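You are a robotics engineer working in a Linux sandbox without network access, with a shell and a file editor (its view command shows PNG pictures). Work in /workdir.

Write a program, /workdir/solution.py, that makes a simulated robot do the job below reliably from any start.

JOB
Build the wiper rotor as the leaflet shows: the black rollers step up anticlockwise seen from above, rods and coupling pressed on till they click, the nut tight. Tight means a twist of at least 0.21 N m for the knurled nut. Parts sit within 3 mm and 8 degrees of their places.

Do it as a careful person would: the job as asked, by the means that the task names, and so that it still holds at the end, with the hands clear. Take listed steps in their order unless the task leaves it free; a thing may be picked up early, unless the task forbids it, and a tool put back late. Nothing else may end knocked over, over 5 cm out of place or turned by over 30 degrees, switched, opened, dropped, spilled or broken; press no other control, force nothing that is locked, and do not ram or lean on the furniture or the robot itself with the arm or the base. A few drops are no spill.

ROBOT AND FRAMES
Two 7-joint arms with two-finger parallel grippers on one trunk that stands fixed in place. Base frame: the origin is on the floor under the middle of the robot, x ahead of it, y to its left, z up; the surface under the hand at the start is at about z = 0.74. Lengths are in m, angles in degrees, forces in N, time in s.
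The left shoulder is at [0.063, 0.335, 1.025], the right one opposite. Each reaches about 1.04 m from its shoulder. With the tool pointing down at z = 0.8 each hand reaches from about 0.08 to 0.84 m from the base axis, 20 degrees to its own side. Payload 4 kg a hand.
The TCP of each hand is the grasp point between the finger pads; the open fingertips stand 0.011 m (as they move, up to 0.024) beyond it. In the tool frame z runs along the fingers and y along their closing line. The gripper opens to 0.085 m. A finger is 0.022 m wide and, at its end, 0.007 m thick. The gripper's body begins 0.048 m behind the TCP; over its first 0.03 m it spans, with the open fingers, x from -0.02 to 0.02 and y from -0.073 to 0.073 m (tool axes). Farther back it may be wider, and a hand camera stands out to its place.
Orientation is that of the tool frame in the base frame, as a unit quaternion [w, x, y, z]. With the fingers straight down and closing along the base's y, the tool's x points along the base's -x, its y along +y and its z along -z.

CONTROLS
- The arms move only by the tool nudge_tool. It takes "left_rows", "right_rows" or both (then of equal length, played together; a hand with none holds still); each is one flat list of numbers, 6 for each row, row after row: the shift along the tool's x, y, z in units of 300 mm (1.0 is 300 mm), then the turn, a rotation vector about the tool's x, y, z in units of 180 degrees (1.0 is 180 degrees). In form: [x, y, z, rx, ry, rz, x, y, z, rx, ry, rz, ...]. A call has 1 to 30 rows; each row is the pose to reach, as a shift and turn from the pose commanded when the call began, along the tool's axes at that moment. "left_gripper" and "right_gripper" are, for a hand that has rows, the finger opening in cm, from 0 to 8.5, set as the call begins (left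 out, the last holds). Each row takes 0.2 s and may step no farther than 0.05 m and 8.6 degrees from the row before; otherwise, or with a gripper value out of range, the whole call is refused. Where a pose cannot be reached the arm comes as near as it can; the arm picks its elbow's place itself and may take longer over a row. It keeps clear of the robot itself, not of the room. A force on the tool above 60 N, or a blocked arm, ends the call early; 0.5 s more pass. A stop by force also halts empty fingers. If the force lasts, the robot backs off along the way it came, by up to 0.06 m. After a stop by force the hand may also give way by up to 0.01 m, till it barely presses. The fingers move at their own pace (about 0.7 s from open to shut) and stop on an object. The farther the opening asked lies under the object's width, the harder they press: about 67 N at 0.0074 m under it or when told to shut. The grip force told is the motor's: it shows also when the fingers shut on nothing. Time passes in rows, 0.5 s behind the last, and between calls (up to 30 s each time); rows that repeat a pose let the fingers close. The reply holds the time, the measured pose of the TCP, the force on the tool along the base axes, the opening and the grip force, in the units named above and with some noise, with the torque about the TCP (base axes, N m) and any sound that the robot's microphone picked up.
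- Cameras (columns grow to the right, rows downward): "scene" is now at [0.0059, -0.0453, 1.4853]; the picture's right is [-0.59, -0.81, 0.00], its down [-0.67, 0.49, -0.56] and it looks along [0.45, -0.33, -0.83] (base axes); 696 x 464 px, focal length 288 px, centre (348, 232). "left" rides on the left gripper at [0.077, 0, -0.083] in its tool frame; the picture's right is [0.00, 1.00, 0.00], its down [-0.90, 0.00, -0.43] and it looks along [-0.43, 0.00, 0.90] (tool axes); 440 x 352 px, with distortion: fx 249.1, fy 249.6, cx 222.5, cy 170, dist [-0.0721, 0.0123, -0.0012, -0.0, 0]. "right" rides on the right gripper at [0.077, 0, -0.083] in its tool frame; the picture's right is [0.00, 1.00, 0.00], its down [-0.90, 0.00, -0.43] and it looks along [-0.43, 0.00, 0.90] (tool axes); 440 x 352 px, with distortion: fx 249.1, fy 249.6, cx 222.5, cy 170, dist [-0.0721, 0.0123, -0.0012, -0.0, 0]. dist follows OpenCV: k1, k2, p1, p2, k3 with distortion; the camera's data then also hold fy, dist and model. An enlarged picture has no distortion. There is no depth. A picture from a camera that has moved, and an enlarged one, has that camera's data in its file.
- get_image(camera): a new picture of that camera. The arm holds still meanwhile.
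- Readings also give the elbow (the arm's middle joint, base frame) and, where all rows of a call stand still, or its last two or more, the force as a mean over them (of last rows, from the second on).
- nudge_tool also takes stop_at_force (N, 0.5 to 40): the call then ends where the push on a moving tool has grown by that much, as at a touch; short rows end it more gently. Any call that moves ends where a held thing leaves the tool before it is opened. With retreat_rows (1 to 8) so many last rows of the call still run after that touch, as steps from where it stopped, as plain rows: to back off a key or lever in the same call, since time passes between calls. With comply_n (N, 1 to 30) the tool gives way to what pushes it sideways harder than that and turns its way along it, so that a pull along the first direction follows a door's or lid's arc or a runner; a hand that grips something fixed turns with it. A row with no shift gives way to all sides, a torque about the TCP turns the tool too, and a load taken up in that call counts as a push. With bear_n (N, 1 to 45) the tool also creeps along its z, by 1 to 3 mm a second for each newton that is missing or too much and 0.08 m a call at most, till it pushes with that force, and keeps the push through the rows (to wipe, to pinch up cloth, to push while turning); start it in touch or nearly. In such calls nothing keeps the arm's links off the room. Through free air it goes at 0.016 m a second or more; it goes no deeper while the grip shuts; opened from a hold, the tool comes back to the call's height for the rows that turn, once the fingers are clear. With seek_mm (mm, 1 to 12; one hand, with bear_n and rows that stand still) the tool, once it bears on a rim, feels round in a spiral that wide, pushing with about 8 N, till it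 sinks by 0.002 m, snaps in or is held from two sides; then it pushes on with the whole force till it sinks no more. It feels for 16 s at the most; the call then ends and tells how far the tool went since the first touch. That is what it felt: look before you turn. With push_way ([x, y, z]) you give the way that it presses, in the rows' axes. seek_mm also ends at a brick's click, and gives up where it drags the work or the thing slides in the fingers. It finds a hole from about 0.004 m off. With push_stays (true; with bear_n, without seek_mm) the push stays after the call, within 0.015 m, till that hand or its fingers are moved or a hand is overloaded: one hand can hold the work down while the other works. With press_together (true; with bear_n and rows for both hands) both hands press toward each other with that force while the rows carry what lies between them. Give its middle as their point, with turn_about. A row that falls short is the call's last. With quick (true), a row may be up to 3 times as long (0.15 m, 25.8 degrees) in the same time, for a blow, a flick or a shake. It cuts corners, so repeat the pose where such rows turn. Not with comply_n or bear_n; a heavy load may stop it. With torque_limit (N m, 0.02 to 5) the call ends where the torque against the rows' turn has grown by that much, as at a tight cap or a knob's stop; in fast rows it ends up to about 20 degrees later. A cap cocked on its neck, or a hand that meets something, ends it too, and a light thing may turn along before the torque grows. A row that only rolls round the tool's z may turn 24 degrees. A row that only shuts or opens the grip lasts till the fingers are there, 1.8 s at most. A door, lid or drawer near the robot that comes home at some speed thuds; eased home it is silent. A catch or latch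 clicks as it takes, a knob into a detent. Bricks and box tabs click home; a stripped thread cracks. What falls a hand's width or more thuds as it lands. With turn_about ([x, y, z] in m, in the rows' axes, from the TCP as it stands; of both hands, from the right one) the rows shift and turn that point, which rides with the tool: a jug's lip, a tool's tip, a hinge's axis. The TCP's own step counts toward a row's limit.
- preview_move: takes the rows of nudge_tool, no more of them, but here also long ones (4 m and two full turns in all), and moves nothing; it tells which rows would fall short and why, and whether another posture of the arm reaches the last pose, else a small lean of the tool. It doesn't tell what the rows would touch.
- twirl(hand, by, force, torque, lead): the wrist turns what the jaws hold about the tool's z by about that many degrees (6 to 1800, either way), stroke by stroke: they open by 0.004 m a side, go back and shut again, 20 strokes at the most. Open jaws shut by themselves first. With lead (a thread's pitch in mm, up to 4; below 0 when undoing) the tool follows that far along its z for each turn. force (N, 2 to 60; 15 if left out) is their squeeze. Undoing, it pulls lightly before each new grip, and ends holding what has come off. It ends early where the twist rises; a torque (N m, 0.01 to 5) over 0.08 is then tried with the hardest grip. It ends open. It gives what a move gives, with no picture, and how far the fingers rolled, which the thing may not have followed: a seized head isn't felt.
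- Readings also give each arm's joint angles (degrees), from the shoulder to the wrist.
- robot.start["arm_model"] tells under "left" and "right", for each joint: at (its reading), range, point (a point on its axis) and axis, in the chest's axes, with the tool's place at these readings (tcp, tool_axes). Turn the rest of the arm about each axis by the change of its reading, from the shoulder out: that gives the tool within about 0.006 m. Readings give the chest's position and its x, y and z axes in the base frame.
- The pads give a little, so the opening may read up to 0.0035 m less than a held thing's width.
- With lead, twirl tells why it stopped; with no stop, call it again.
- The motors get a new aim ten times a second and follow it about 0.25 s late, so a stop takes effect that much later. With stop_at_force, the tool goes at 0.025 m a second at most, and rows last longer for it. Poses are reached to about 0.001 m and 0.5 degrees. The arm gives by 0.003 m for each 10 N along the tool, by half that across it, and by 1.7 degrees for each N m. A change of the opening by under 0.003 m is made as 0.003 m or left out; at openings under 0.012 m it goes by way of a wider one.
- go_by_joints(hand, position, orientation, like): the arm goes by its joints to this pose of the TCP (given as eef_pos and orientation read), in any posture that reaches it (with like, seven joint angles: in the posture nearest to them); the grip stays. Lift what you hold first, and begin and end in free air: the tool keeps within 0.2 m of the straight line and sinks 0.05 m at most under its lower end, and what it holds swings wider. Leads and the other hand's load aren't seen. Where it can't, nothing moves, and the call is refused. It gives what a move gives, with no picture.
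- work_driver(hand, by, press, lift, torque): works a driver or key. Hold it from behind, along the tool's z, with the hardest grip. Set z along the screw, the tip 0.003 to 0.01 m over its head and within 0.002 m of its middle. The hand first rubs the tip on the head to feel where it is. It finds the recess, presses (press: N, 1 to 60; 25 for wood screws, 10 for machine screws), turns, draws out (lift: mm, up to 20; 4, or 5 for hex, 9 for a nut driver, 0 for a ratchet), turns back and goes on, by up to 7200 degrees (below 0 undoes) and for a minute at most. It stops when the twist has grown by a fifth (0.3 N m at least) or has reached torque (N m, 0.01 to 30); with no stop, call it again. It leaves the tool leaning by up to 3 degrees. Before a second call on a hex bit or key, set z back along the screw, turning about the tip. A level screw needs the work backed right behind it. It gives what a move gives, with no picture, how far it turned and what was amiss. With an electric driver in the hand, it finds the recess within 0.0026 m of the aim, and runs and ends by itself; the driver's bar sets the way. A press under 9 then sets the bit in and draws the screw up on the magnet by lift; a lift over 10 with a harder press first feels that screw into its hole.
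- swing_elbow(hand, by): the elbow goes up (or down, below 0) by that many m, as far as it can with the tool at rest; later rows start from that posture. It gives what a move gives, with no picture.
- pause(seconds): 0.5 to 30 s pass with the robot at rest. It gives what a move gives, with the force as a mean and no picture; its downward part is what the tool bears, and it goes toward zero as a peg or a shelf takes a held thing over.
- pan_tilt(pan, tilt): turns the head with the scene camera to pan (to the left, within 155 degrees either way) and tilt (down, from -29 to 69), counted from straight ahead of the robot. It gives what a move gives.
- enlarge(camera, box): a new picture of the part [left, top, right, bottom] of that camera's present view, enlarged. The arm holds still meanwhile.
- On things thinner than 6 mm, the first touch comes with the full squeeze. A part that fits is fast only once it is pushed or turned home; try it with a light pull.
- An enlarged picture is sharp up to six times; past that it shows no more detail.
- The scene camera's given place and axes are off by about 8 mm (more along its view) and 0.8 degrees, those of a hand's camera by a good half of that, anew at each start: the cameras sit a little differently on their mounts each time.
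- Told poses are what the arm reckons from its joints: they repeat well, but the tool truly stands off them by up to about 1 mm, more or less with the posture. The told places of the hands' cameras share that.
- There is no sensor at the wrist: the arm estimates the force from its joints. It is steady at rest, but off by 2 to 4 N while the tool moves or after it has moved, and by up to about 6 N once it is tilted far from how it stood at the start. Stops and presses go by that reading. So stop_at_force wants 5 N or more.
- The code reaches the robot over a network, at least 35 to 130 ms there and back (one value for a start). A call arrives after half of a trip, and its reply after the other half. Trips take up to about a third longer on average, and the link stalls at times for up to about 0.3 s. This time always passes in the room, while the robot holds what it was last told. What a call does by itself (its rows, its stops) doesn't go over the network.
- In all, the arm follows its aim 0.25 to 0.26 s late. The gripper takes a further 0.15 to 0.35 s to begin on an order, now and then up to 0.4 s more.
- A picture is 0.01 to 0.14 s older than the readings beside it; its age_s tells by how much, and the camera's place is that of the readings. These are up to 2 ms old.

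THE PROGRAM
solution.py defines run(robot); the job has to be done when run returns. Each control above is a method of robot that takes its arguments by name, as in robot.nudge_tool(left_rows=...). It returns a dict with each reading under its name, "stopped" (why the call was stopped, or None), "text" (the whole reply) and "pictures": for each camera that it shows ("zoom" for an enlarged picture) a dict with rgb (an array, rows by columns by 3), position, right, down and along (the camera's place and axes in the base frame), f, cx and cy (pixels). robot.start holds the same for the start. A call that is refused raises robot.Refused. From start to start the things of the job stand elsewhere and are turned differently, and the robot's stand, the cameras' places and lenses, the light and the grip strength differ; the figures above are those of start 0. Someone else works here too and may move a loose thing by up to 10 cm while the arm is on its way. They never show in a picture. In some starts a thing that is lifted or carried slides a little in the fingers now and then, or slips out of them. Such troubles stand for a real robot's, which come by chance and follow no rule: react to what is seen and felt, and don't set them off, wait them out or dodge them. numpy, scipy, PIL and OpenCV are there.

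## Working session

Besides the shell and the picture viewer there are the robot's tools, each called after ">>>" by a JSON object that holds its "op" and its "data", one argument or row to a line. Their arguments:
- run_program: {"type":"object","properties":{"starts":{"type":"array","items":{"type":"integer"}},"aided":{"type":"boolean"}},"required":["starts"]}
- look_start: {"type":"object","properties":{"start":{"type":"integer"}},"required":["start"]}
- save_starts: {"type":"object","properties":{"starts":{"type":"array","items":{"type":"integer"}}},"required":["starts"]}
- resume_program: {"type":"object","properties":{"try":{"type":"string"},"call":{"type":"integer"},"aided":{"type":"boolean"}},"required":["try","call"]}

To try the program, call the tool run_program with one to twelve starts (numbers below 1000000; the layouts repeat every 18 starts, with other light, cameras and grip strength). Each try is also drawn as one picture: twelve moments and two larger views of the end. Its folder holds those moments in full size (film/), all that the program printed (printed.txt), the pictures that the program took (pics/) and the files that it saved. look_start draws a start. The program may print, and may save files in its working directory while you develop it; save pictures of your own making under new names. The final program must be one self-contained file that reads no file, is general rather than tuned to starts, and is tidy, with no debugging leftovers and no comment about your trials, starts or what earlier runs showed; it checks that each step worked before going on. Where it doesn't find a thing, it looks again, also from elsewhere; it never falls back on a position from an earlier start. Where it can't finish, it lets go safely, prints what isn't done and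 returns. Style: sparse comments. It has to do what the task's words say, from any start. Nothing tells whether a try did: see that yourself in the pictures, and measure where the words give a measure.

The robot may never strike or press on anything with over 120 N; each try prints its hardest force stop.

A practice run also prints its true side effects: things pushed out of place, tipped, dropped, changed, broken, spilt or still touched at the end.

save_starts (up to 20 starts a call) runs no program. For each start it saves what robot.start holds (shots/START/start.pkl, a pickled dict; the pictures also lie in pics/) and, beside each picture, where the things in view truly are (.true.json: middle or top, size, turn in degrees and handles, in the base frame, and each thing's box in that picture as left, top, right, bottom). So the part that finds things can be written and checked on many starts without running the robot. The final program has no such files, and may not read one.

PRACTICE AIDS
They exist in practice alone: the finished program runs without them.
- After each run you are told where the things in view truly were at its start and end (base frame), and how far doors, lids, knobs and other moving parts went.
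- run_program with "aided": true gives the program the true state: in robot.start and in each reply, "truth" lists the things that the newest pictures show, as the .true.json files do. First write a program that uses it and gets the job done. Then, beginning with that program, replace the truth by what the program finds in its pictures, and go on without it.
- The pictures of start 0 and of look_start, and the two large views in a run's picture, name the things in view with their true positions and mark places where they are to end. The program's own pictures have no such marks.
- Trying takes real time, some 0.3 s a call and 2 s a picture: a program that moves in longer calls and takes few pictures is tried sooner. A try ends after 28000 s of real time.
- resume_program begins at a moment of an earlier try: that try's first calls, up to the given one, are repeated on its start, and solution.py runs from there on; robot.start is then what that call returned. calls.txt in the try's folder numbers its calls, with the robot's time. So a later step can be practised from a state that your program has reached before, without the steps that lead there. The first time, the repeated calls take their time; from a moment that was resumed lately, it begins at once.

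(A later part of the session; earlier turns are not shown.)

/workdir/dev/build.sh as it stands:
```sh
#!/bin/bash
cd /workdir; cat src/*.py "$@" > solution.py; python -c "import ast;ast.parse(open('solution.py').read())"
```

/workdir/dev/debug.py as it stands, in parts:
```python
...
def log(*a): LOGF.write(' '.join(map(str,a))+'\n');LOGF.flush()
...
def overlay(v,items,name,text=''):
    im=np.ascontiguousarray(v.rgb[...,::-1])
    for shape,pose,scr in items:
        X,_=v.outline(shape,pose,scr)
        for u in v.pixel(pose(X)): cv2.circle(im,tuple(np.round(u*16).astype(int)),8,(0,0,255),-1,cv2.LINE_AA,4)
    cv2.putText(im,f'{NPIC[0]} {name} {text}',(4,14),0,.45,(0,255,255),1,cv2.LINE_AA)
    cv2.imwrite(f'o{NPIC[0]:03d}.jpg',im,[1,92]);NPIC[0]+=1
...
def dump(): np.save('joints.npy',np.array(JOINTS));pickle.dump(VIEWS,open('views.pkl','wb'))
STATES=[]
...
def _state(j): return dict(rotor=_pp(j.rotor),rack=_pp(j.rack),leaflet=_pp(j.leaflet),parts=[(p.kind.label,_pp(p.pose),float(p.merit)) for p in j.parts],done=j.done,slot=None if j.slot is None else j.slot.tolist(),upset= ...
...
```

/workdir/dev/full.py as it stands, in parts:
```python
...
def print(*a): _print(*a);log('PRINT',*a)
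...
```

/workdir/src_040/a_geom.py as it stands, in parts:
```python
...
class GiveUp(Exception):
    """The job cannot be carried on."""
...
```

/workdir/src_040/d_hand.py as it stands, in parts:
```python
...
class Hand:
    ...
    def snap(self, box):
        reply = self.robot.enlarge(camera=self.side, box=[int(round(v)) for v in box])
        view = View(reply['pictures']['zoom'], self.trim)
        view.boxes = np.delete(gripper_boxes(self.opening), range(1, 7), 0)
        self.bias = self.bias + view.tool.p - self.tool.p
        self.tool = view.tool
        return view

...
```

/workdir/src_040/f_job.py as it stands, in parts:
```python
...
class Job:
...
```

View /workdir/runs/040_start159/film.png

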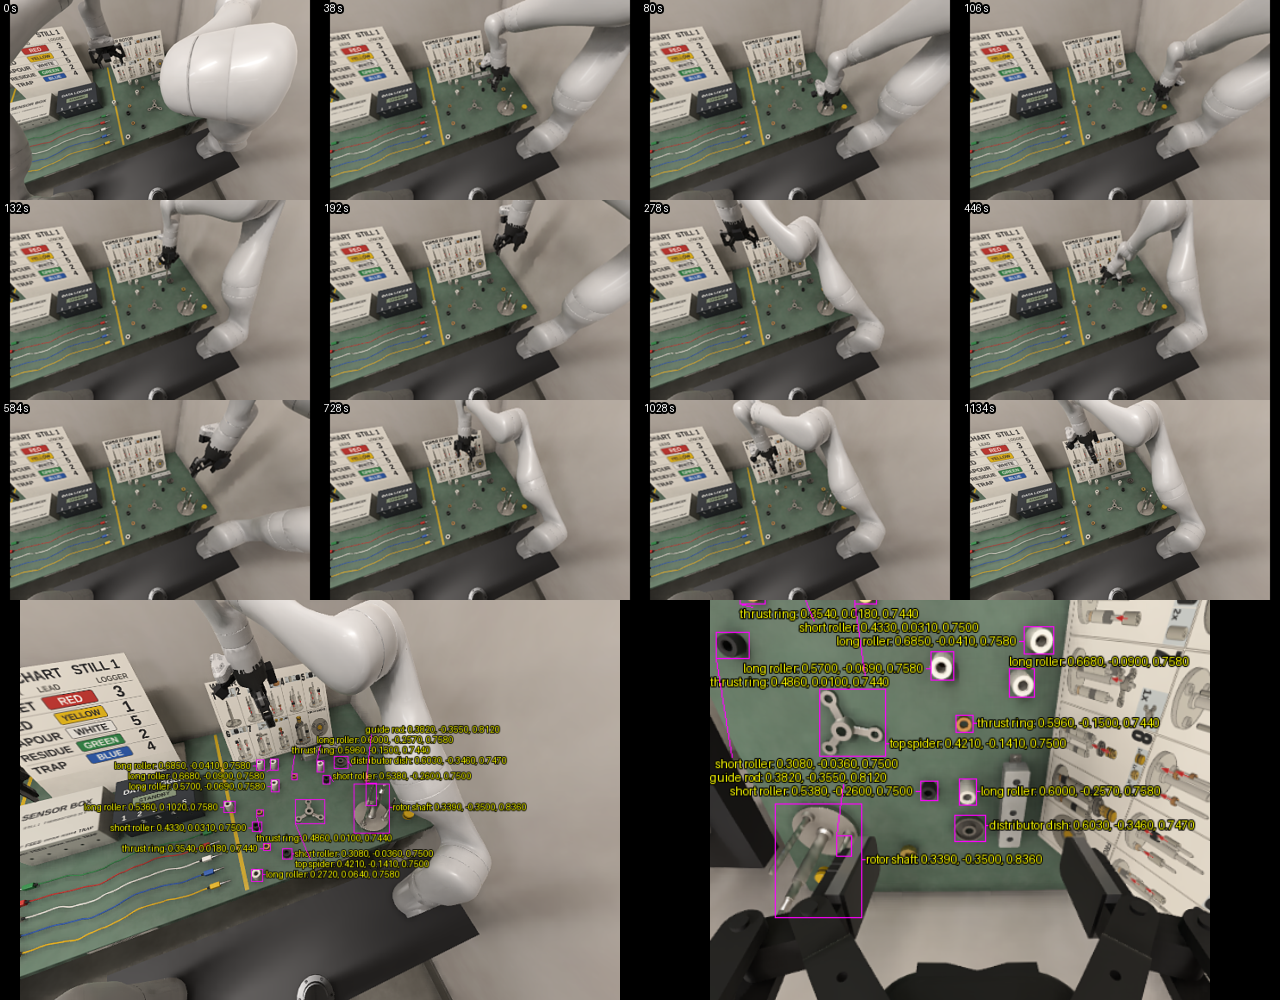

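```bash
cd /workdir; sed -n 68,96p runs/040_start159/calls.txt | tr '\n' ';'; ls runs/040_start159/pics | sed -n 1,400p | grep png | tr '\n' ' ' | cut -c1-2500; cat dev/mont.py
```

```text
68 127.0 s nudge_tool;69 128.2 s nudge_tool;70 130.5 s go_by_joints;71 131.7 s nudge_tool;72 133.7 s go_by_joints;73 133.7 s enlarge;74 133.8 s enlarge;75 135.7 s go_by_joints;76 135.7 s enlarge;77 138.0 s go_by_joints;78 138.0 s enlarge;79 139.6 s nudge_tool;80 141.3 s nudge_tool;81 142.7 s nudge_tool;82 143.8 s nudge_tool;83 143.9 s enlarge;84 146.7 s nudge_tool;85 150.3 s go_by_joints;86 151.4 s nudge_tool;87 151.4 s enlarge;88 152.6 s nudge_tool;89 153.6 s nudge_tool;90 155.5 s nudge_tool;91 157.1 s nudge_tool;92 158.4 s nudge_tool;93 160.0 s nudge_tool;94 163.8 s go_by_joints;95 163.8 s enlarge;96 163.9 s enlarge;000_left.png 000_right.png 000_scene.png 005_zoom.png 006_zoom.png 008_zoom.png 009_zoom.png 012_zoom.png 013_zoom.png 016_zoom.png 019_zoom.png 022_zoom.png 025_zoom.png 027_zoom.png 031_zoom.png 043_zoom.png 044_zoom.png 050_zoom.png 054_zoom.png 065_zoom.png 066_zoom.png 072_zoom.png 076_zoom.png 080_zoom.png 091_zoom.png 092_zoom.png 094_zoom.png 096_zoom.png 102_zoom.png 107_zoom.png 116_zoom.png 117_zoom.png 119_zoom.png 120_zoom.png 123_zoom.png 124_zoom.png 127_zoom.png 128_zoom.png 130_zoom.png 131_zoom.png 133_zoom.png 134_zoom.png 136_zoom.png 137_zoom.png 140_zoom.png 141_zoom.png 143_zoom.png 144_zoom.png 147_zoom.png 149_zoom.png 151_zoom.png 156_zoom.png 165_zoom.png 166_zoom.png 168_zoom.png 169_zoom.png 171_zoom.png 172_zoom.png 175_zoom.png 176_zoom.png 178_zoom.png 179_zoom.png 181_zoom.png 182_zoom.png 184_zoom.png 185_zoom.png 187_zoom.png 188_zoom.png 190_zoom.png 191_zoom.png 194_zoom.png 196_zoom.png 198_zoom.png 203_zoom.png 211_zoom.png 212_zoom.png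 215_zoom.png 216_zoom.png 218_zoom.png 219_zoom.png 221_zoom.png 222_zoom.png 224_zoom.png 225_zoom.png 228_zoom.png 229_zoom.png 231_zoom.png 232_zoom.png 234_zoom.png 235_zoom.png 237_zoom.png 238_zoom.png 241_zoom.png 243_zoom.png 245_zoom.png 250_zoom.png 258_zoom.png 259_zoom.png 261_zoom.png 262_zoom.png 264_zoom.png 265_zoom.png 268_zoom.png 269_zoom.png 271_zoom.png 272_zoom.png 274_zoom.png 275_zoom.png 277_zoom.png 278_zoom.png 280_zoom.png 281_zoom.png 283_zoom.png 284_zoom.png 287_zoom.png 289_zoom.png 291_zoom.png 295_zoom.png 304_zoom.png 305_zoom.png 307_zoom.png 308_zoom.png 310_zoom.png 311_zoom.png 313_zoom.png 314_zoom.png 316_zoom.png 317_zoom.png 319_zoom.png 320_zoom.png 323_zoom.png 324_zoom.png 326_zoom.png 327_zoom.png 329_zoom.png 330_zoom.png 333_zoom.png 335_zoom.png 337_zoom.png 341_zoom.png 350_zoom.png 351_zoom.png 353_zoom.png 354_zoom.png 356_zoom.png 357_zoom.png 359_zoom.png 360_zoom.png 362_zoom.png 363_zoom.png 365_zoom.png 366_zoom.png 368_zoom.png 369_zoom.png 372_zoom.png 373_zoom.png 375_zoom.png 376_zoom.png 378_zoom.png 381_zoom.png 383_zoom.png 387_zoom.png 395_zoom.png 396_zoom.png 398_zoom.png 399_zoom.png 401_zoom.png 402_zoom.png 405_zoom.png 406_zoom.png 408_zoom.png 409_zoom.png 411_zoom.png 412_zoom.png 414_zoom.png 415_zoom.png 417_zoom.png 418_zoom.png 420_zoom.png 421_zoom.png 424_zoom.png 426_zoom.png 428_zoom.png 432_zoom.png 440_zoom.png 441_zoom.png 443_zoom.png 444_zoom.png 446_zoom.png 447_zoom.png 450_zoom.png 451_zoom.png 45
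import sys,cv2,numpy as np
def mont(ims,cols,out,scale=1):
    ims=[cv2.imread(i) if isinstance(i,str) else i for i in ims]
    h=max(i.shape[0] for i in ims);w=max(i.shape[1] for i in ims)
    rows=(len(ims)+cols-1)//cols
    m=np.zeros((rows*h,cols*w,3),np.uint8)
    for k,i in enumerate(ims): m[k//cols*h:k//cols*h+i.shape[0],k%cols*w:k%cols*w+i.shape[1]]=i
    if scale!=1:m=cv2.resize(m,None,fx=scale,fy=scale,interpolation=cv2.INTER_AREA)
    cv2.imwrite(out,m)
if __name__=='__main__':
    mont(sys.argv[3:],int(sys.argv[2]),sys.argv[1])
```

```bash
cd /workdir/runs/040_start159/pics; python ../../../dev/mont.py /tmp/m.png 3 102_zoom.png 107_zoom.png 116_zoom.png 156_zoom.png 203_zoom.png 250_zoom.png; python - <<'E'
import json
for n in (107,156,203,250,295,341):
    j=json.load(open(f'{n:03d}_zoom.json'));print(n,{k:j[k] for k in ('position','along','right','f') if k in j})
E
```

```text
107 {'position': [0.6687, -0.2148, 0.8251], 'along': [-0.4247, 0.7312, -0.5338], 'right': [-0.8657, -0.5006, 0.0032], 'f': 1057.2}
156 {'position': [0.5731, -0.0081, 0.8256], 'along': [0.29, -0.7911, -0.5386], 'right': [0.9404, 0.3399, 0.007], 'f': 1057.2}
203 {'position': [0.53, -0.0457, 0.8254], 'along': [0.6454, -0.5429, -0.5373], 'right': [0.6428, 0.766, -0.0018], 'f': 1061.3}
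250 {'position': [0.5649, -0.215, 0.8249], 'along': [0.4177, 0.7323, -0.5379], 'right': [-0.8662, 0.4997, 0.0076], 'f': 1068.4}
295 {'position': [0.6998, -0.0867, 0.8703], 'along': [-0.4913, -0.1769, -0.8528], 'right': [0.3375, -0.9413, 0.0009], 'f': 1087.7}
341 {'position': [0.629, -0.2426, 0.8249], 'along': [-0.0031, 0.8449, -0.535], 'right': [-1.0, -0.0016, 0.0033], 'f': 1057.2}
```

View /tmp/m.png

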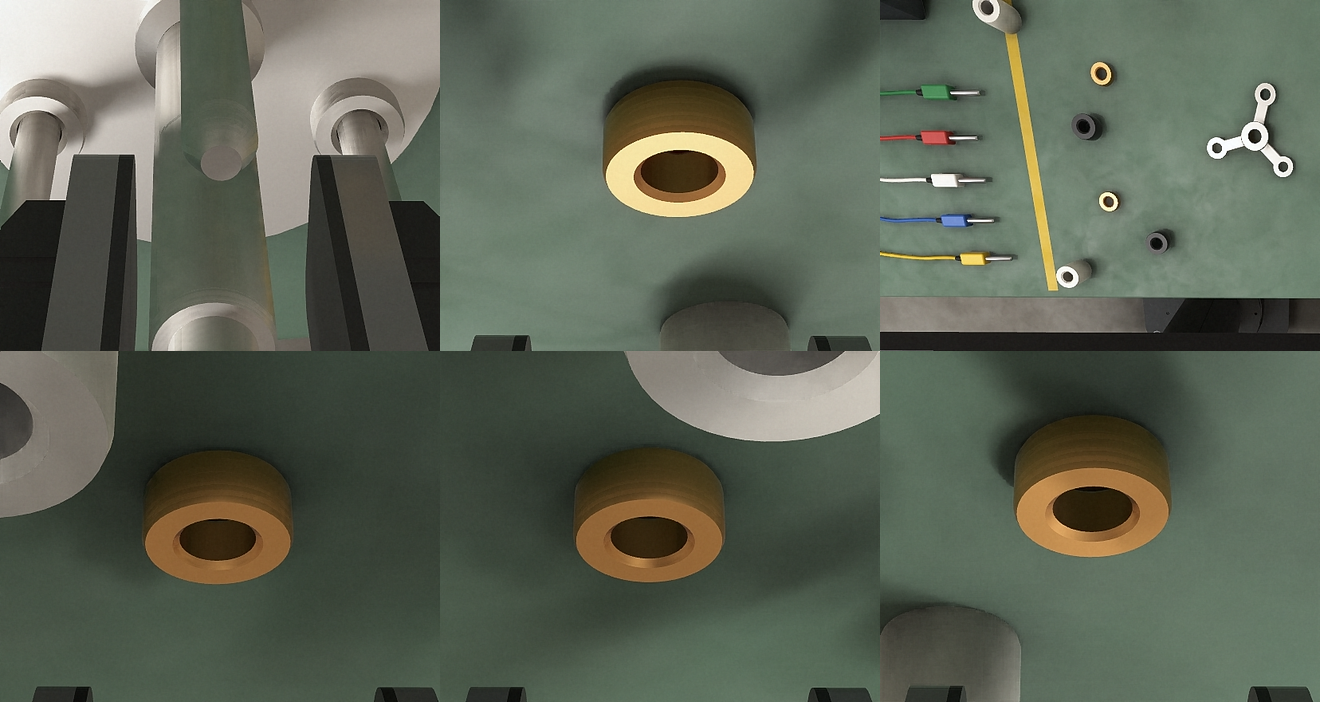

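```bash
cd /workdir; cat dev/short.py; cat dev/resume.py; grep -h "grasp\|lined" runs/038_start141/log.txt | sed -n 1,16p | cut -c1-200; sed -n 1,40p runs/040_start159/pics/107_zoom.json | tr -d '\n' | cut -c1-900
```

```text
def _ins4(self,name,step,*a):
    log('==',name);bad=0
    for _ in range(6):
        try: return step(*a)
        except (Trouble,self.robot.Refused) as t:
            print(name,t)
            if 'to be had' in str(t): break
    raise GiveUp(name)
Job.insist=_ins4
"""resume.py run_dir 'step name' [hooks...]: builds solution.py to carry on from that step; prints the call number."""
import sys,os,re,pickle,subprocess
rd,step=sys.argv[1:3];hooks=sys.argv[3:]
if os.path.exists(rd+'/states.pkl'):
    st=[s for n,s in pickle.load(open(rd+'/states.pkl','rb')) if n==step][0]
else:
    sys.argv=sys.argv[:1];src=open('/workdir/dev/t11.py').read().split("if __name__")[0];exec(src)
    j=mkjob(int(rd.split('start')[-1]));L=open(rd+'/log.txt').read().split('\n');k=[i for i,l in enumerate(L) if l.startswith('== '+step)][0]
    m=[re.search(r'measure_rotor \[(.*?)\] y (\S+)',l) for l in L[:k]];m=[x for x in m if x][-1]
    pp=lambda p:(p.p.tolist(),p.R.tolist())
    S=seats();done=[s.name for s in S].index(step);parts=list(j.parts)
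    for l in L[:k]:
        g=re.search(r'fit pick \[(.*?)\]',l)
        if g:
            p=vec(*g.group(1).split());q=min(parts,key=lambda q:norm(q.pose.p-p))
            if norm(q.pose.p-p)<10: parts.remove(q)
    left={s.kind for s in S[done:]};parts=[p for p in parts if p.kind in left]
    stock=[l for l in L[:k] if l.startswith('  stock') or l.startswith('  round')][-1];K={q.label[:5]:q for q in LOOSE+[ROD]}
    picks=[vec(*g.group(1).split()) for g in (re.search(r'fit pick \[(.*?)\]',l) for l in L[L.index(stock):k]) if g]
    parts=[Part(K[a],upright((float(x),float(y),BENCH))) for a,x,y in re.findall(r'([a-z][a-z ]{4})\d*\((-?\d+),(-?\d+),',stock)]
    parts=[p for p in parts if p.kind in left and all(norm(p.pose.p-q)>10 for q in picks)]
    clock=float([re.search(r't=(\S+)',l).group(1) for l in L[:k] if ' t=' in l][-1])
    st=dict(rotor=pp(upright(vec(*m.group(1).split()),float(m.group(2)))),rack=pp(j.rack),leaflet=pp(j.leaflet),parts=[(p.kind.label,pp(p.pose),1.0) for p in parts],
        done=done,slot=j.rack(RACK_SLOTS[0]).tolist(),upset=False,wound=0.0,trim=pickle.load(open(rd+'/views.pkl','rb'))[-1][2].tolist(),bias=[0,0,0],clock=clock)
call=[int(l.split()[0]) for l in open(rd+'/calls.txt') if 'enlarge' not in l and float(l.split()[1])<=st['clock']+0.06][-1]
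s0=pickle.load(open('/workdir/shots/0/start.pkl','rb'));MODEL={k:s0[k] for k in ('arm_model','chest position')}
open('/tmp/state.py','w').write(f'''
_ci=Chain.__init__
Chain.__init__=lambda self,start,side:_ci(self,{MODEL!r},side)
STATE={st!r}
def _prep(self):
    s=STATE;P=lambda v:Pose(v[0],np.array(v[1]));K={{k.label:k for k in LOOSE+[ROD]}}
    self.rotor,self.rack,self.leaflet=P(s['rotor']),P(s['rack']),P(s['leaflet'])
    self.parts=[Part(K[l],P(p),m) for l,p,m in s['parts']];self.slot=vec(*s['slot']);self.upset=s['upset'];self.wound=s['wound']
    self.hand.trim=vec(*s['trim']);self.hand.bias=vec(*s['bias']);self.hand.read(self.robot.start);self.done=s['done'];self.fitted=seats()[:self.done]
def _build(self):
    _prep(self)
    for seat in seats()[self.done:globals().get('UNTIL',99)]:
        self.insist(seat.name,self.fit_part,seat);self.done+=1
Job.build=_build
''')
subprocess.run(['/workdir/dev/build.sh','dev/debug.py','dev/full.py','/tmp/state.py',*hooks])
print('call',call,'clock',st['clock'],[(p[0],[round(v) for v in p[1][0]]) for p in st['parts']])
  grasp [ 674.  -354.6  740. ] [np.float64(0.22171483905908593) <<run_path>.Pose object at 0x7f00cd57e1b0>]
  lined [145.   0.] foot [ 0.2 -0.1 19.2] grip [ -1.1   0.  126.5]
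  grasp [ 674.5 -294.6  740. ] [np.float64(0.2854689498955561) <<run_path>.Pose object at 0x7f00cd57ecf0>]
  lined [335.   0.] foot [-1.5  1.  19.2] grip [ -0.1   0.1 126.1]
  grasp [ 675.  -234.6  740. ] [np.float64(4.748039158642377e-07) <<run_path>.Pose object at 0x7f00ca69e030>]
  lined [60.  0.] foot [ 0.4 -0.9 19.4] grip [ -0.9   0.1 125.6]
  grasp [ 613.7 -119.7  740. ] [np.float64(4.416658686065263) <<run_path>.Pose object at 0x7f00ca69c9b0>]
  lined [160.   0.] foot [  0.    0.1 123.2] grip [ 9.1  0.  25.5]
  grasp [355.6  17.5 740. ] [np.float64(5.52535508583956) <<run_path>.Pose object at 0x7f00ca69cb30>]
  lined [110.   50.8] foot [ -0.1  -0.3 123.9] grip [ 2.6  0.  25.1]
  grasp [488.1  10.9 740. ] [np.float64(3.549609139429636) <<run_path>.Pose object at 0x7f00cd57ecf0>]
  lined [55.  59.2] foot [  0.1  -0.9 122.9] grip [ 2.1  0.  24. ]
  grasp [ 536.7 -258.3  740. ] [np.float64(2.574524982514839) <<run_path>.Pose object at 0x7f00cd5987d0>]
  lined [145.   0.] foot [  0.4  -0.8 114.5] grip [ 2.4 -0.  31.5]
  grasp [ 599.4 -256.8  740. ] [np.float64(3.6365749643151437) <<run_path>.Pose object at 0x7f00ca69e030>]
  lined [340.   30.3] foot [ -0.    0.1 114.2] grip [ 3.2 -0.  39.3]
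{"position": [0.6687, -0.2148, 0.8251], "right": [-0.8657, -0.5006, 0.0032], "down": [-0.2649, 0.4634, 0.8456], "along": [-0.4247, 0.7312, -0.5338], "f": 1057.2, "cx": 202.8, "cy": 226.5, "age_s": 0.109}
```

View /workdir/runs/040_start152/film.png

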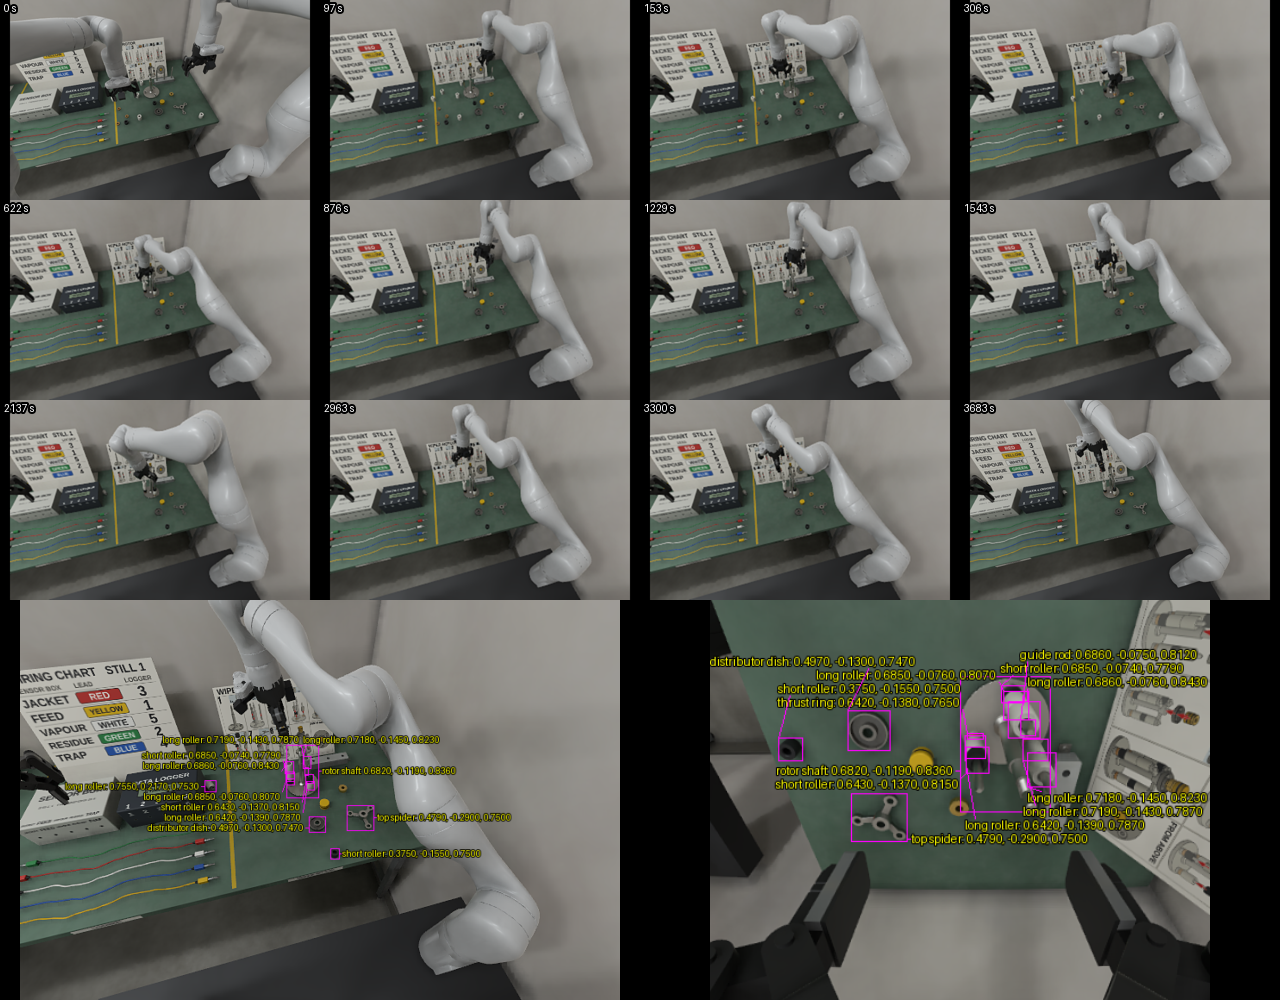

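View /workdir/runs/040_start154/film.png

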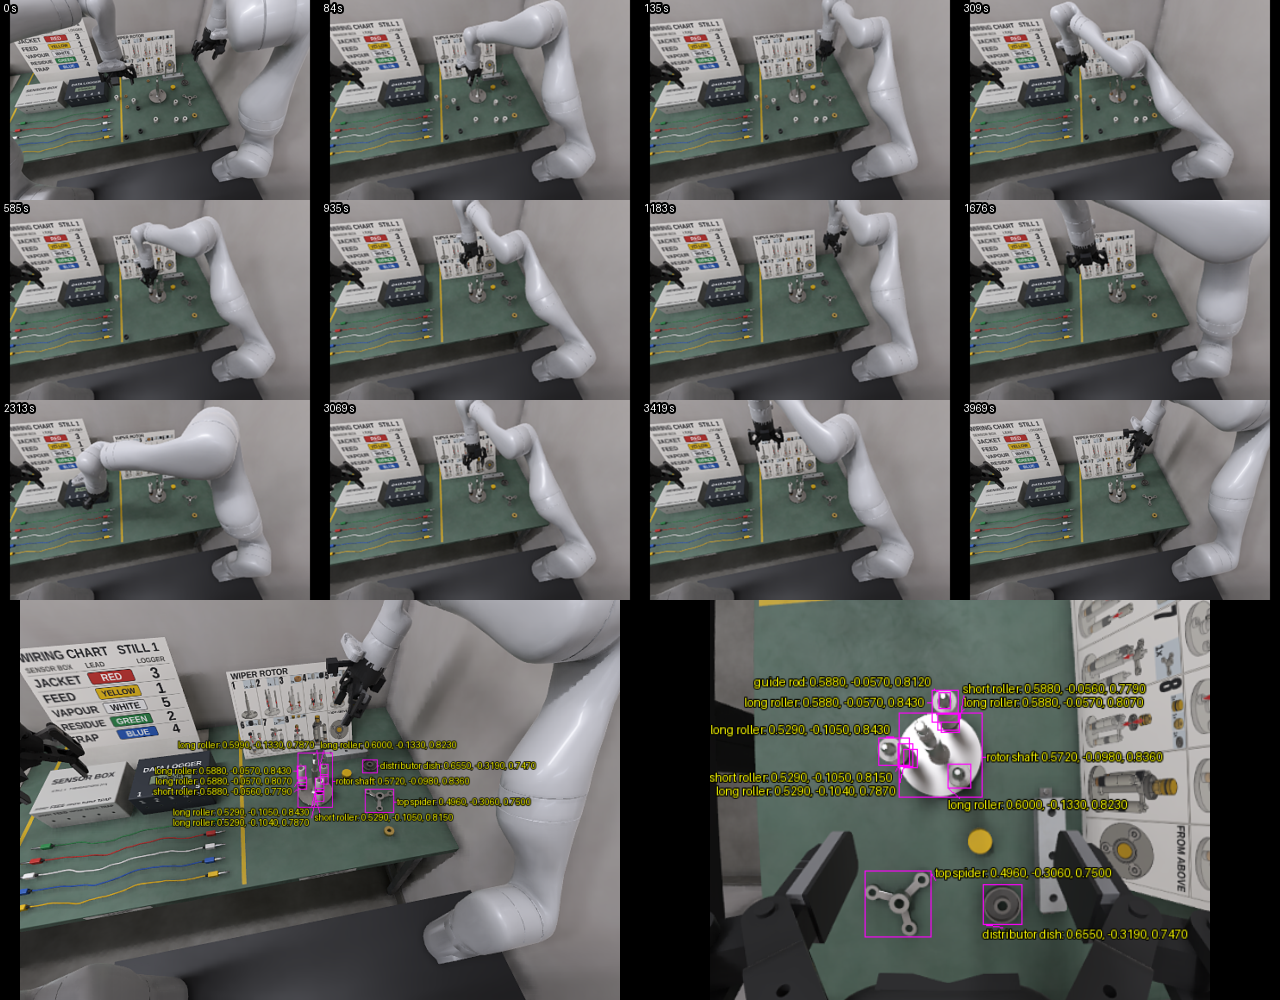

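```bash
cd /workdir; cat > dev/gripcam.py <<'E'
_g0=Hand.grip
def _g1(self,opening):
    if opening==0: overlay(self.snap([130,130,310,274]),[],'before')
    r=_g0(self,opening)
    if opening==0: overlay(self.snap([130,130,310,274]),[],'after')
    return r
Hand.grip=_g1
def _ins5(self,name,step,*a):
    log('==',name);STATES.append((name,_state(self)));pickle.dump(STATES,open('states.pkl','wb'))
    if name=='thrust ring on rod B': raise GiveUp('enough')
    for _ in range(2):
        try: return step(*a)
        except (Trouble,self.robot.Refused) as t: print(name,t)
    raise GiveUp(name)
Job.insist=_ins5
E
dev/build.sh dev/debug.py dev/full.py dev/gripcam.py
```

```text
(no output)
```

>>> {"op": "run_program", "data": {
  "starts": [159]
}}

```text
start 159: the program ran to its end; ended at 342 s after 174 calls; force stops 0; side effects: none; picture: runs/041_start159/film.png
truly, at the start (base frame, m): rotor shaft middle [0.338, -0.35, 0.836], turned -37.0 degrees; thrust ring middle [0.354, 0.018, 0.744], turned 77.0 degrees; short roller middle [0.433, 0.031, 0.75], turned 134.0 degrees; long roller middle [0.536, 0.102, 0.758], turned 9.0 degrees; long roller middle [0.57, -0.069, 0.758], turned 77.0 degrees; thrust ring middle [0.486, 0.01, 0.744], turned -112.0 degrees; long roller middle [0.685, -0.041, 0.758], turned -61.0 degrees; short roller middle [0.308, -0.036, 0.75], turned 175.0 degrees; long roller middle [0.272, 0.064, 0.758], turned 90.0 degrees; thrust ring middle [0.613, -0.121, 0.744], turned -68.0 degrees; long roller middle [0.668, -0.09, 0.758], turned -102.0 degrees; long roller middle [0.6, -0.257, 0.758], turned -62.0 degrees; short roller middle [0.538, -0.26, 0.75], turned -135.0 degrees; top spider middle [0.421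, -0.141, 0.75], turned -165.0 degrees; distributor dish middle [0.603, -0.346, 0.747], turned -84.0 degrees; guide rod middle [0.675, -0.235, 0.807], turned -90.0 degrees
truly, at the end (base frame, m): rotor shaft middle [0.338, -0.351, 0.836], turned -37.0 degrees; thrust ring middle [0.354, 0.018, 0.744], turned 77.0 degrees; short roller middle [0.433, 0.031, 0.75], turned 134.0 degrees; long roller middle [0.536, 0.102, 0.758], turned 9.0 degrees; long roller middle [0.57, -0.069, 0.758], turned 77.0 degrees; thrust ring middle [0.486, 0.01, 0.744], turned -112.0 degrees; long roller middle [0.685, -0.041, 0.758], turned -61.0 degrees; short roller middle [0.308, -0.036, 0.75], turned 175.0 degrees; long roller middle [0.272, 0.064, 0.758], turned 90.0 degrees; thrust ring middle [0.616, -0.124, 0.744], turned -49.0 degrees; long roller middle [0.668, -0.09, 0.758], turned -102.0 degrees; long roller middle [0.6, -0.257, 0.758], turned -62.0 degrees; short roller middle [0.538, -0.26, 0.75], turned -135.0 degrees; top spider middle [0.421, -0.141, 0.75], turned -165.0 degrees; distributor dish middle [0.603, -0.346, 0.747], turned -84.0 degrees; guide rod middle [0.381, -0.356, 0.812], turned -107.0 degrees
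thrust ring on rod A the fingers did not get hold of the thrust ring
thrust ring on rod A the fingers did not get hold of the thrust ring
Stopped: thrust ring on rod A. Not done: thrust ring on rod A, thrust ring on rod B, thrust ring on rod C, black roller in layer 1 of rod A, white roller in layer 1 of rod B, white roller in layer 1 of rod C, white roller in layer 2 of rod A, black roller in layer 2 of rod B, white roller in layer 2 of rod C, white roller in layer 3 of rod A, white roller in layer 3 of rod B, black roller in layer 3 of rod C, top spider, distributor dish, knurled nut, coupling
```

```bash
cd /workdir; grep -n "stock\|== thrust" runs/041_start159/log.txt | cut -c1-260 | head -3; awk '/== thrust ring on rod A/{f=1} f' runs/041_start159/log.txt | head -14 | cut -c1-200; echo ...; awk '/== thrust ring on rod A/{f=1} f' runs/041_start159/log.txt | grep -A12 "  grasp" | tail -14 | cut -c1-200; grep "stock" runs/038_start141/log.txt | head -1 | cut -c1-120; ls runs/041_start159/*.jpg | tail -22 | xargs -n1 basename | tr '\n' ' '
```

```text
20:  stock True trim [ -3.5   0.9 -18.4  -0.1   0.2  -0.5] guide(674,-234,1.0) guide(674,-294,1.0) guide(674,-354,1.0) distr(603,-346,1.0) top s(422,-151,1.0) thrus(611,-120,1.0) knurl(486,-405,1.0) thrus(482,11,1.0) white(666,-90,1.0) white(568,-68,1.0) white
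96:== thrust ring on rod A
111:  stock True trim [ -3.5   0.9 -18.4  -0.1   0.2  -0.5] distr(602,-346,1.0) top s(422,-151,1.0) thrus(483,11,1.0) thrus(351,18,1.0) knurl(485,-405,1.0) thrus(606,-115,1.0) white(568,-67,1.0) white(666,-90,1.0) white(534,103,1.0) white(598,-256,1.0) black(5
== thrust ring on rod A
  grasp [ 611.6 -120.5  740. ] [np.float64(4.416195707053806) <<run_path>.Pose object at 0x7f45f0d3d490>]
play<go<travel t=142.3 [ 378.8 -355.9  920.8] F [ 0.2  0.  -2.1] w 35.7 g 0 
jump<travel<pick t=146.0 [ 614.3 -124.7  815.6] F [-0.3 -0.2 -1.3] w 35.7 g 0  [  6  60   0  58 -30  78 -55]
play<go<travel t=147.2 [ 614.3 -125.8  793.7] F [0.8 0.5 0.1] w 35.7 g 0 
  [23] fit pinpoint [ 611.8 -122.2  740.2] y -0.0 d [ 0.2 -0.3  0.2] [ 0. -0. -0.] sup 1.00
play<go<pick t=148.4 [ 614.6 -127.7  774.2] F [ 1.4 -1.4 -0.4] w 35.7 g 0 
play<go<pick t=149.4 [ 614.5 -126.5  766.1] F [ 0.9 -0.6  0.4] w 35.7 g 0 
play<grip<_g1 t=151.2 [ 616.  -127.1  768.5] F [ 1.  -2.1  4.5] w 0.0 g 35 
play<grip<_g1 t=152.8 [ 614.6 -126.4  766.2] F [ 0.  -0.5 -1.3] w 36.0 g 0 
play<go<lift t=154.2 [ 614.9 -126.8  817. ] F [ 0.2 -0.5 -2.3] w 36.0 g 0 
play<go<travel t=155.8 [ 614.7 -126.6  816.3] F [ 0.4 -0.2 -1.6] w 85.3 g 0 
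jump<travel<survey t=159.7 [ 319.9 -169.9 1119.8] F [-0.5  0.  -1.9] w 85.3 g 0  [ 30  -6  -4  98   4  81 -35]
jump<travel<survey t=161.7 [ 470.  -170.6 1120.3] F [ 0.1 -1.9 -0.5] w 85.3 g 0  [ 24  12   1  78   3  82 -23]
...
--
  grasp [ 607.6 -116.3  739.5] [np.float64(4.423706002506535) <<run_path>.Pose object at 0x7f45f0d5ca70>]
play<go<travel t=242.7 [608.  -66.  958.6] F [ 0.5 -1.3 -2.9] w 36.5 g 0 
jump<travel<pick t=244.7 [ 605.9 -111.2  814.5] F [-1.5 -0.5  0.3] w 36.5 g 0  [38 58  1 65 32 71 58]
play<go<travel t=245.9 [ 605.1 -110.5  793.2] F [ 0.6 -1.3 -0.1] w 36.5 g 0 
  [29] fit pinpoint [ 608.5 -115.4  740.5] y -0.0 d [-0.5  1.6  1. ] [-0. -0. -0.] sup 0.99
play<go<pick t=247.1 [ 607.  -110.6  774.4] F [ 0.3 -0.3  1.5] w 36.5 g 0 
play<go<pick t=248.1 [ 607.1 -109.7  767.1] F [-1.1 -1.4  0.1] w 36.5 g 0 
play<grip<_g1 t=249.5 [ 606.7 -109.8  766.5] F [1.7 0.  0.2] w 0.0 g 32 
play<grip<_g1 t=251.3 [ 606.6 -109.8  766.7] F [ 1.5 -0.3 -1.1] w 36.0 g 0 
play<go<lift t=252.7 [ 606.5 -109.6  816.8] F [ 0.9 -0.4 -1.5] w 36.0 g 0 
play<go<travel t=254.1 [ 606.5 -109.6  816.5] F [ 0.8 -0.3 -1.6] w 84.7 g 0 
jump<travel<survey t=259.8 [ 320.1 -170.2 1120.4] F [ 1.3  0.1 -3.4] w 84.7 g 0  [ 36  -6  -1  98   5  81 -37]
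jump<travel<survey t=261.7 [ 470.2 -170.3 1119.9] F [-1.3 -2.  -1.1] w 84.7 g 0  [ 24  12   1  79   3  82 -23]
  stock True trim [ 0.9  2.5  8.1 -0.3 -0.2  0.5] guide(675,-234,1.0) guide(674,-294,1.0) guide(673,-354,1.0) distr(601,
o013.jpg o014.jpg o015.jpg o016.jpg o017.jpg o018.jpg o019.jpg o020.jpg o021.jpg o022.jpg o023.jpg o024.jpg o025.jpg o026.jpg o027.jpg o028.jpg o029.jpg o030.jpg o031.jpg o032.jpg o033.jpg o034.jpg 
```

```bash
cd /workdir/runs/041_start159; python ../../dev/mont.py /tmp/m.png 3 o023.jpg o024.jpg o025.jpg o029.jpg o030.jpg o031.jpg; awk '/== thrust ring on rod A/{f=1} f' ../038_start141/log.txt | head -16 | cut -c1-200; sed -n 1,30p log.txt | grep -v "^jump\|^play" | cut -c1-200
```

```text
== thrust ring on rod A cpu 19
  grasp [ 613.7 -119.7  740. ] [np.float64(4.416658686065263) <<run_path>.Pose object at 0x7f00ca69c9b0>]
play<go<travel t=173.1 [ 381.7 -355.6  920.1] F [ 0.6 -0.6  1.4] w 35.6 g 0 
jump<travel<pick t=176.6 [ 616.5 -124.   815.1] F [ 0.3 -0.4  1.1] w 35.6 g 0  [  6  60   0  59 -30  77 -54]
play<go<travel t=177.7 [ 616.6 -125.4  794.3] F [1.  0.3 0.9] w 35.6 g 0 
  [27] fit pinpoint [ 614.3 -121.3  740.9] y -0.0 d [ 0.6 -0.9  0.9] [ 0.  0. -0.] sup 1.00
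play<go<pick t=179.0 [ 617.1 -125.8  774.6] F [0.6 0.3 0.6] w 35.6 g 0 
play<go<pick t=180.0 [ 616.6 -126.3  766.6] F [0.2 0.8 0.5] w 35.6 g 0 
play<grip<pick t=181.3 [ 616.7 -126.4  766.9] F [0.1 0.7 0.9] w 21.6 g 43 
play<go<lift t=182.5 [ 617.1 -126.5  792.3] F [0.1 0.8 0.8] w 21.6 g 43 
play<go<travel t=183.9 [ 616.6 -126.7  826. ] F [1.6 0.6 1.5] w 21.6 g 43 
jump<travel<carry t=187.1 [ 568.2 -165.   825.8] F [-0.6  1.7  2.4] w 21.6 g 43  [ 15  69  -2  38  -3 105  -9]
jump<travel<carry t=189.8 [ 527.1 -197.9  825.4] F [-0.4  1.3  1.8] w 21.6 g 42  [27 55 -1 70 19 82 29]
jump<travel<carry t=191.5 [ 506.1 -214.7  825.6] F [ 1.4 -0.2  1. ] w 21.6 g 43  [32 46  0 90 31 64 41]
play<go<travel t=193.3 [ 506.9 -214.5  972.5] F [0.6 0.5 1.4] w 21.6 g 43 
jump<travel<carry t=195.8 [ 321.8 -303.1  971.7] F [1.2 0.2 2.7] w 21.6 g 43  [ 34  11  -3 120  28  71  41]
__init__<__init__<run t=0.0 [ 304.2 -344.6 1038.3] F [0. 0. 0.] w 85.3 g 0 
__init__<__init__<run t=0.0 [ 542.3   23.3 1071.9] F [0. 0. 0.] w 85.3 g 0 
== calibrating the camera
  [0] fit measure_rotor [ 334.  -350.   721.2] y 112.7 d [ 0.6 -1.  -0.8] [-0.  0. -0.] sup 0.94
  [1] fit measure_rotor [ 332.  -359.3  723.9] y 112.6 d [ 0.2  0.7 -0.6] [-0.  -0.  -0.1] sup 0.94
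  [2] fit measure_rotor [ 333.4 -354.1  721.7] y 112.7 d [-0.2 -0.2 -1. ] [ 0.  -0.  -0.1] sup 0.97
  [3] fit measure_rotor [ 333.  -351.9  721.2] y 112.7 d [ 0.2 -0.1  1.8] [-0.  -0.  -0.1] sup 0.95
  [4] fit measure_rotor [ 331.5 -345.   721.8] y 112.7 d [-0.5  0.7  0.9] [-0. -0. -0.] sup 0.83
  stock True trim [ -3.5   0.9 -18.4  -0.1   0.2  -0.5] guide(674,-234,1.0) guide(674,-294,1.0) guide(674,-354,1.0) distr(603,-346,1.0) top s(422,-151,1.0) thrus(611,-120,1.0) knurl(486,-405,1.0) thru
== guide rod A
  grasp [ 674.7 -354.4  740. ] [np.float64(0.22936643822320238) <<run_path>.Pose object at 0x7f45f0b20b90>]
  [5] fit pinpoint [ 674.  -355.9  740.1] y -0.0 d [-0.  -0.   0.1] [ 0.  0. -0.] sup 0.94
```

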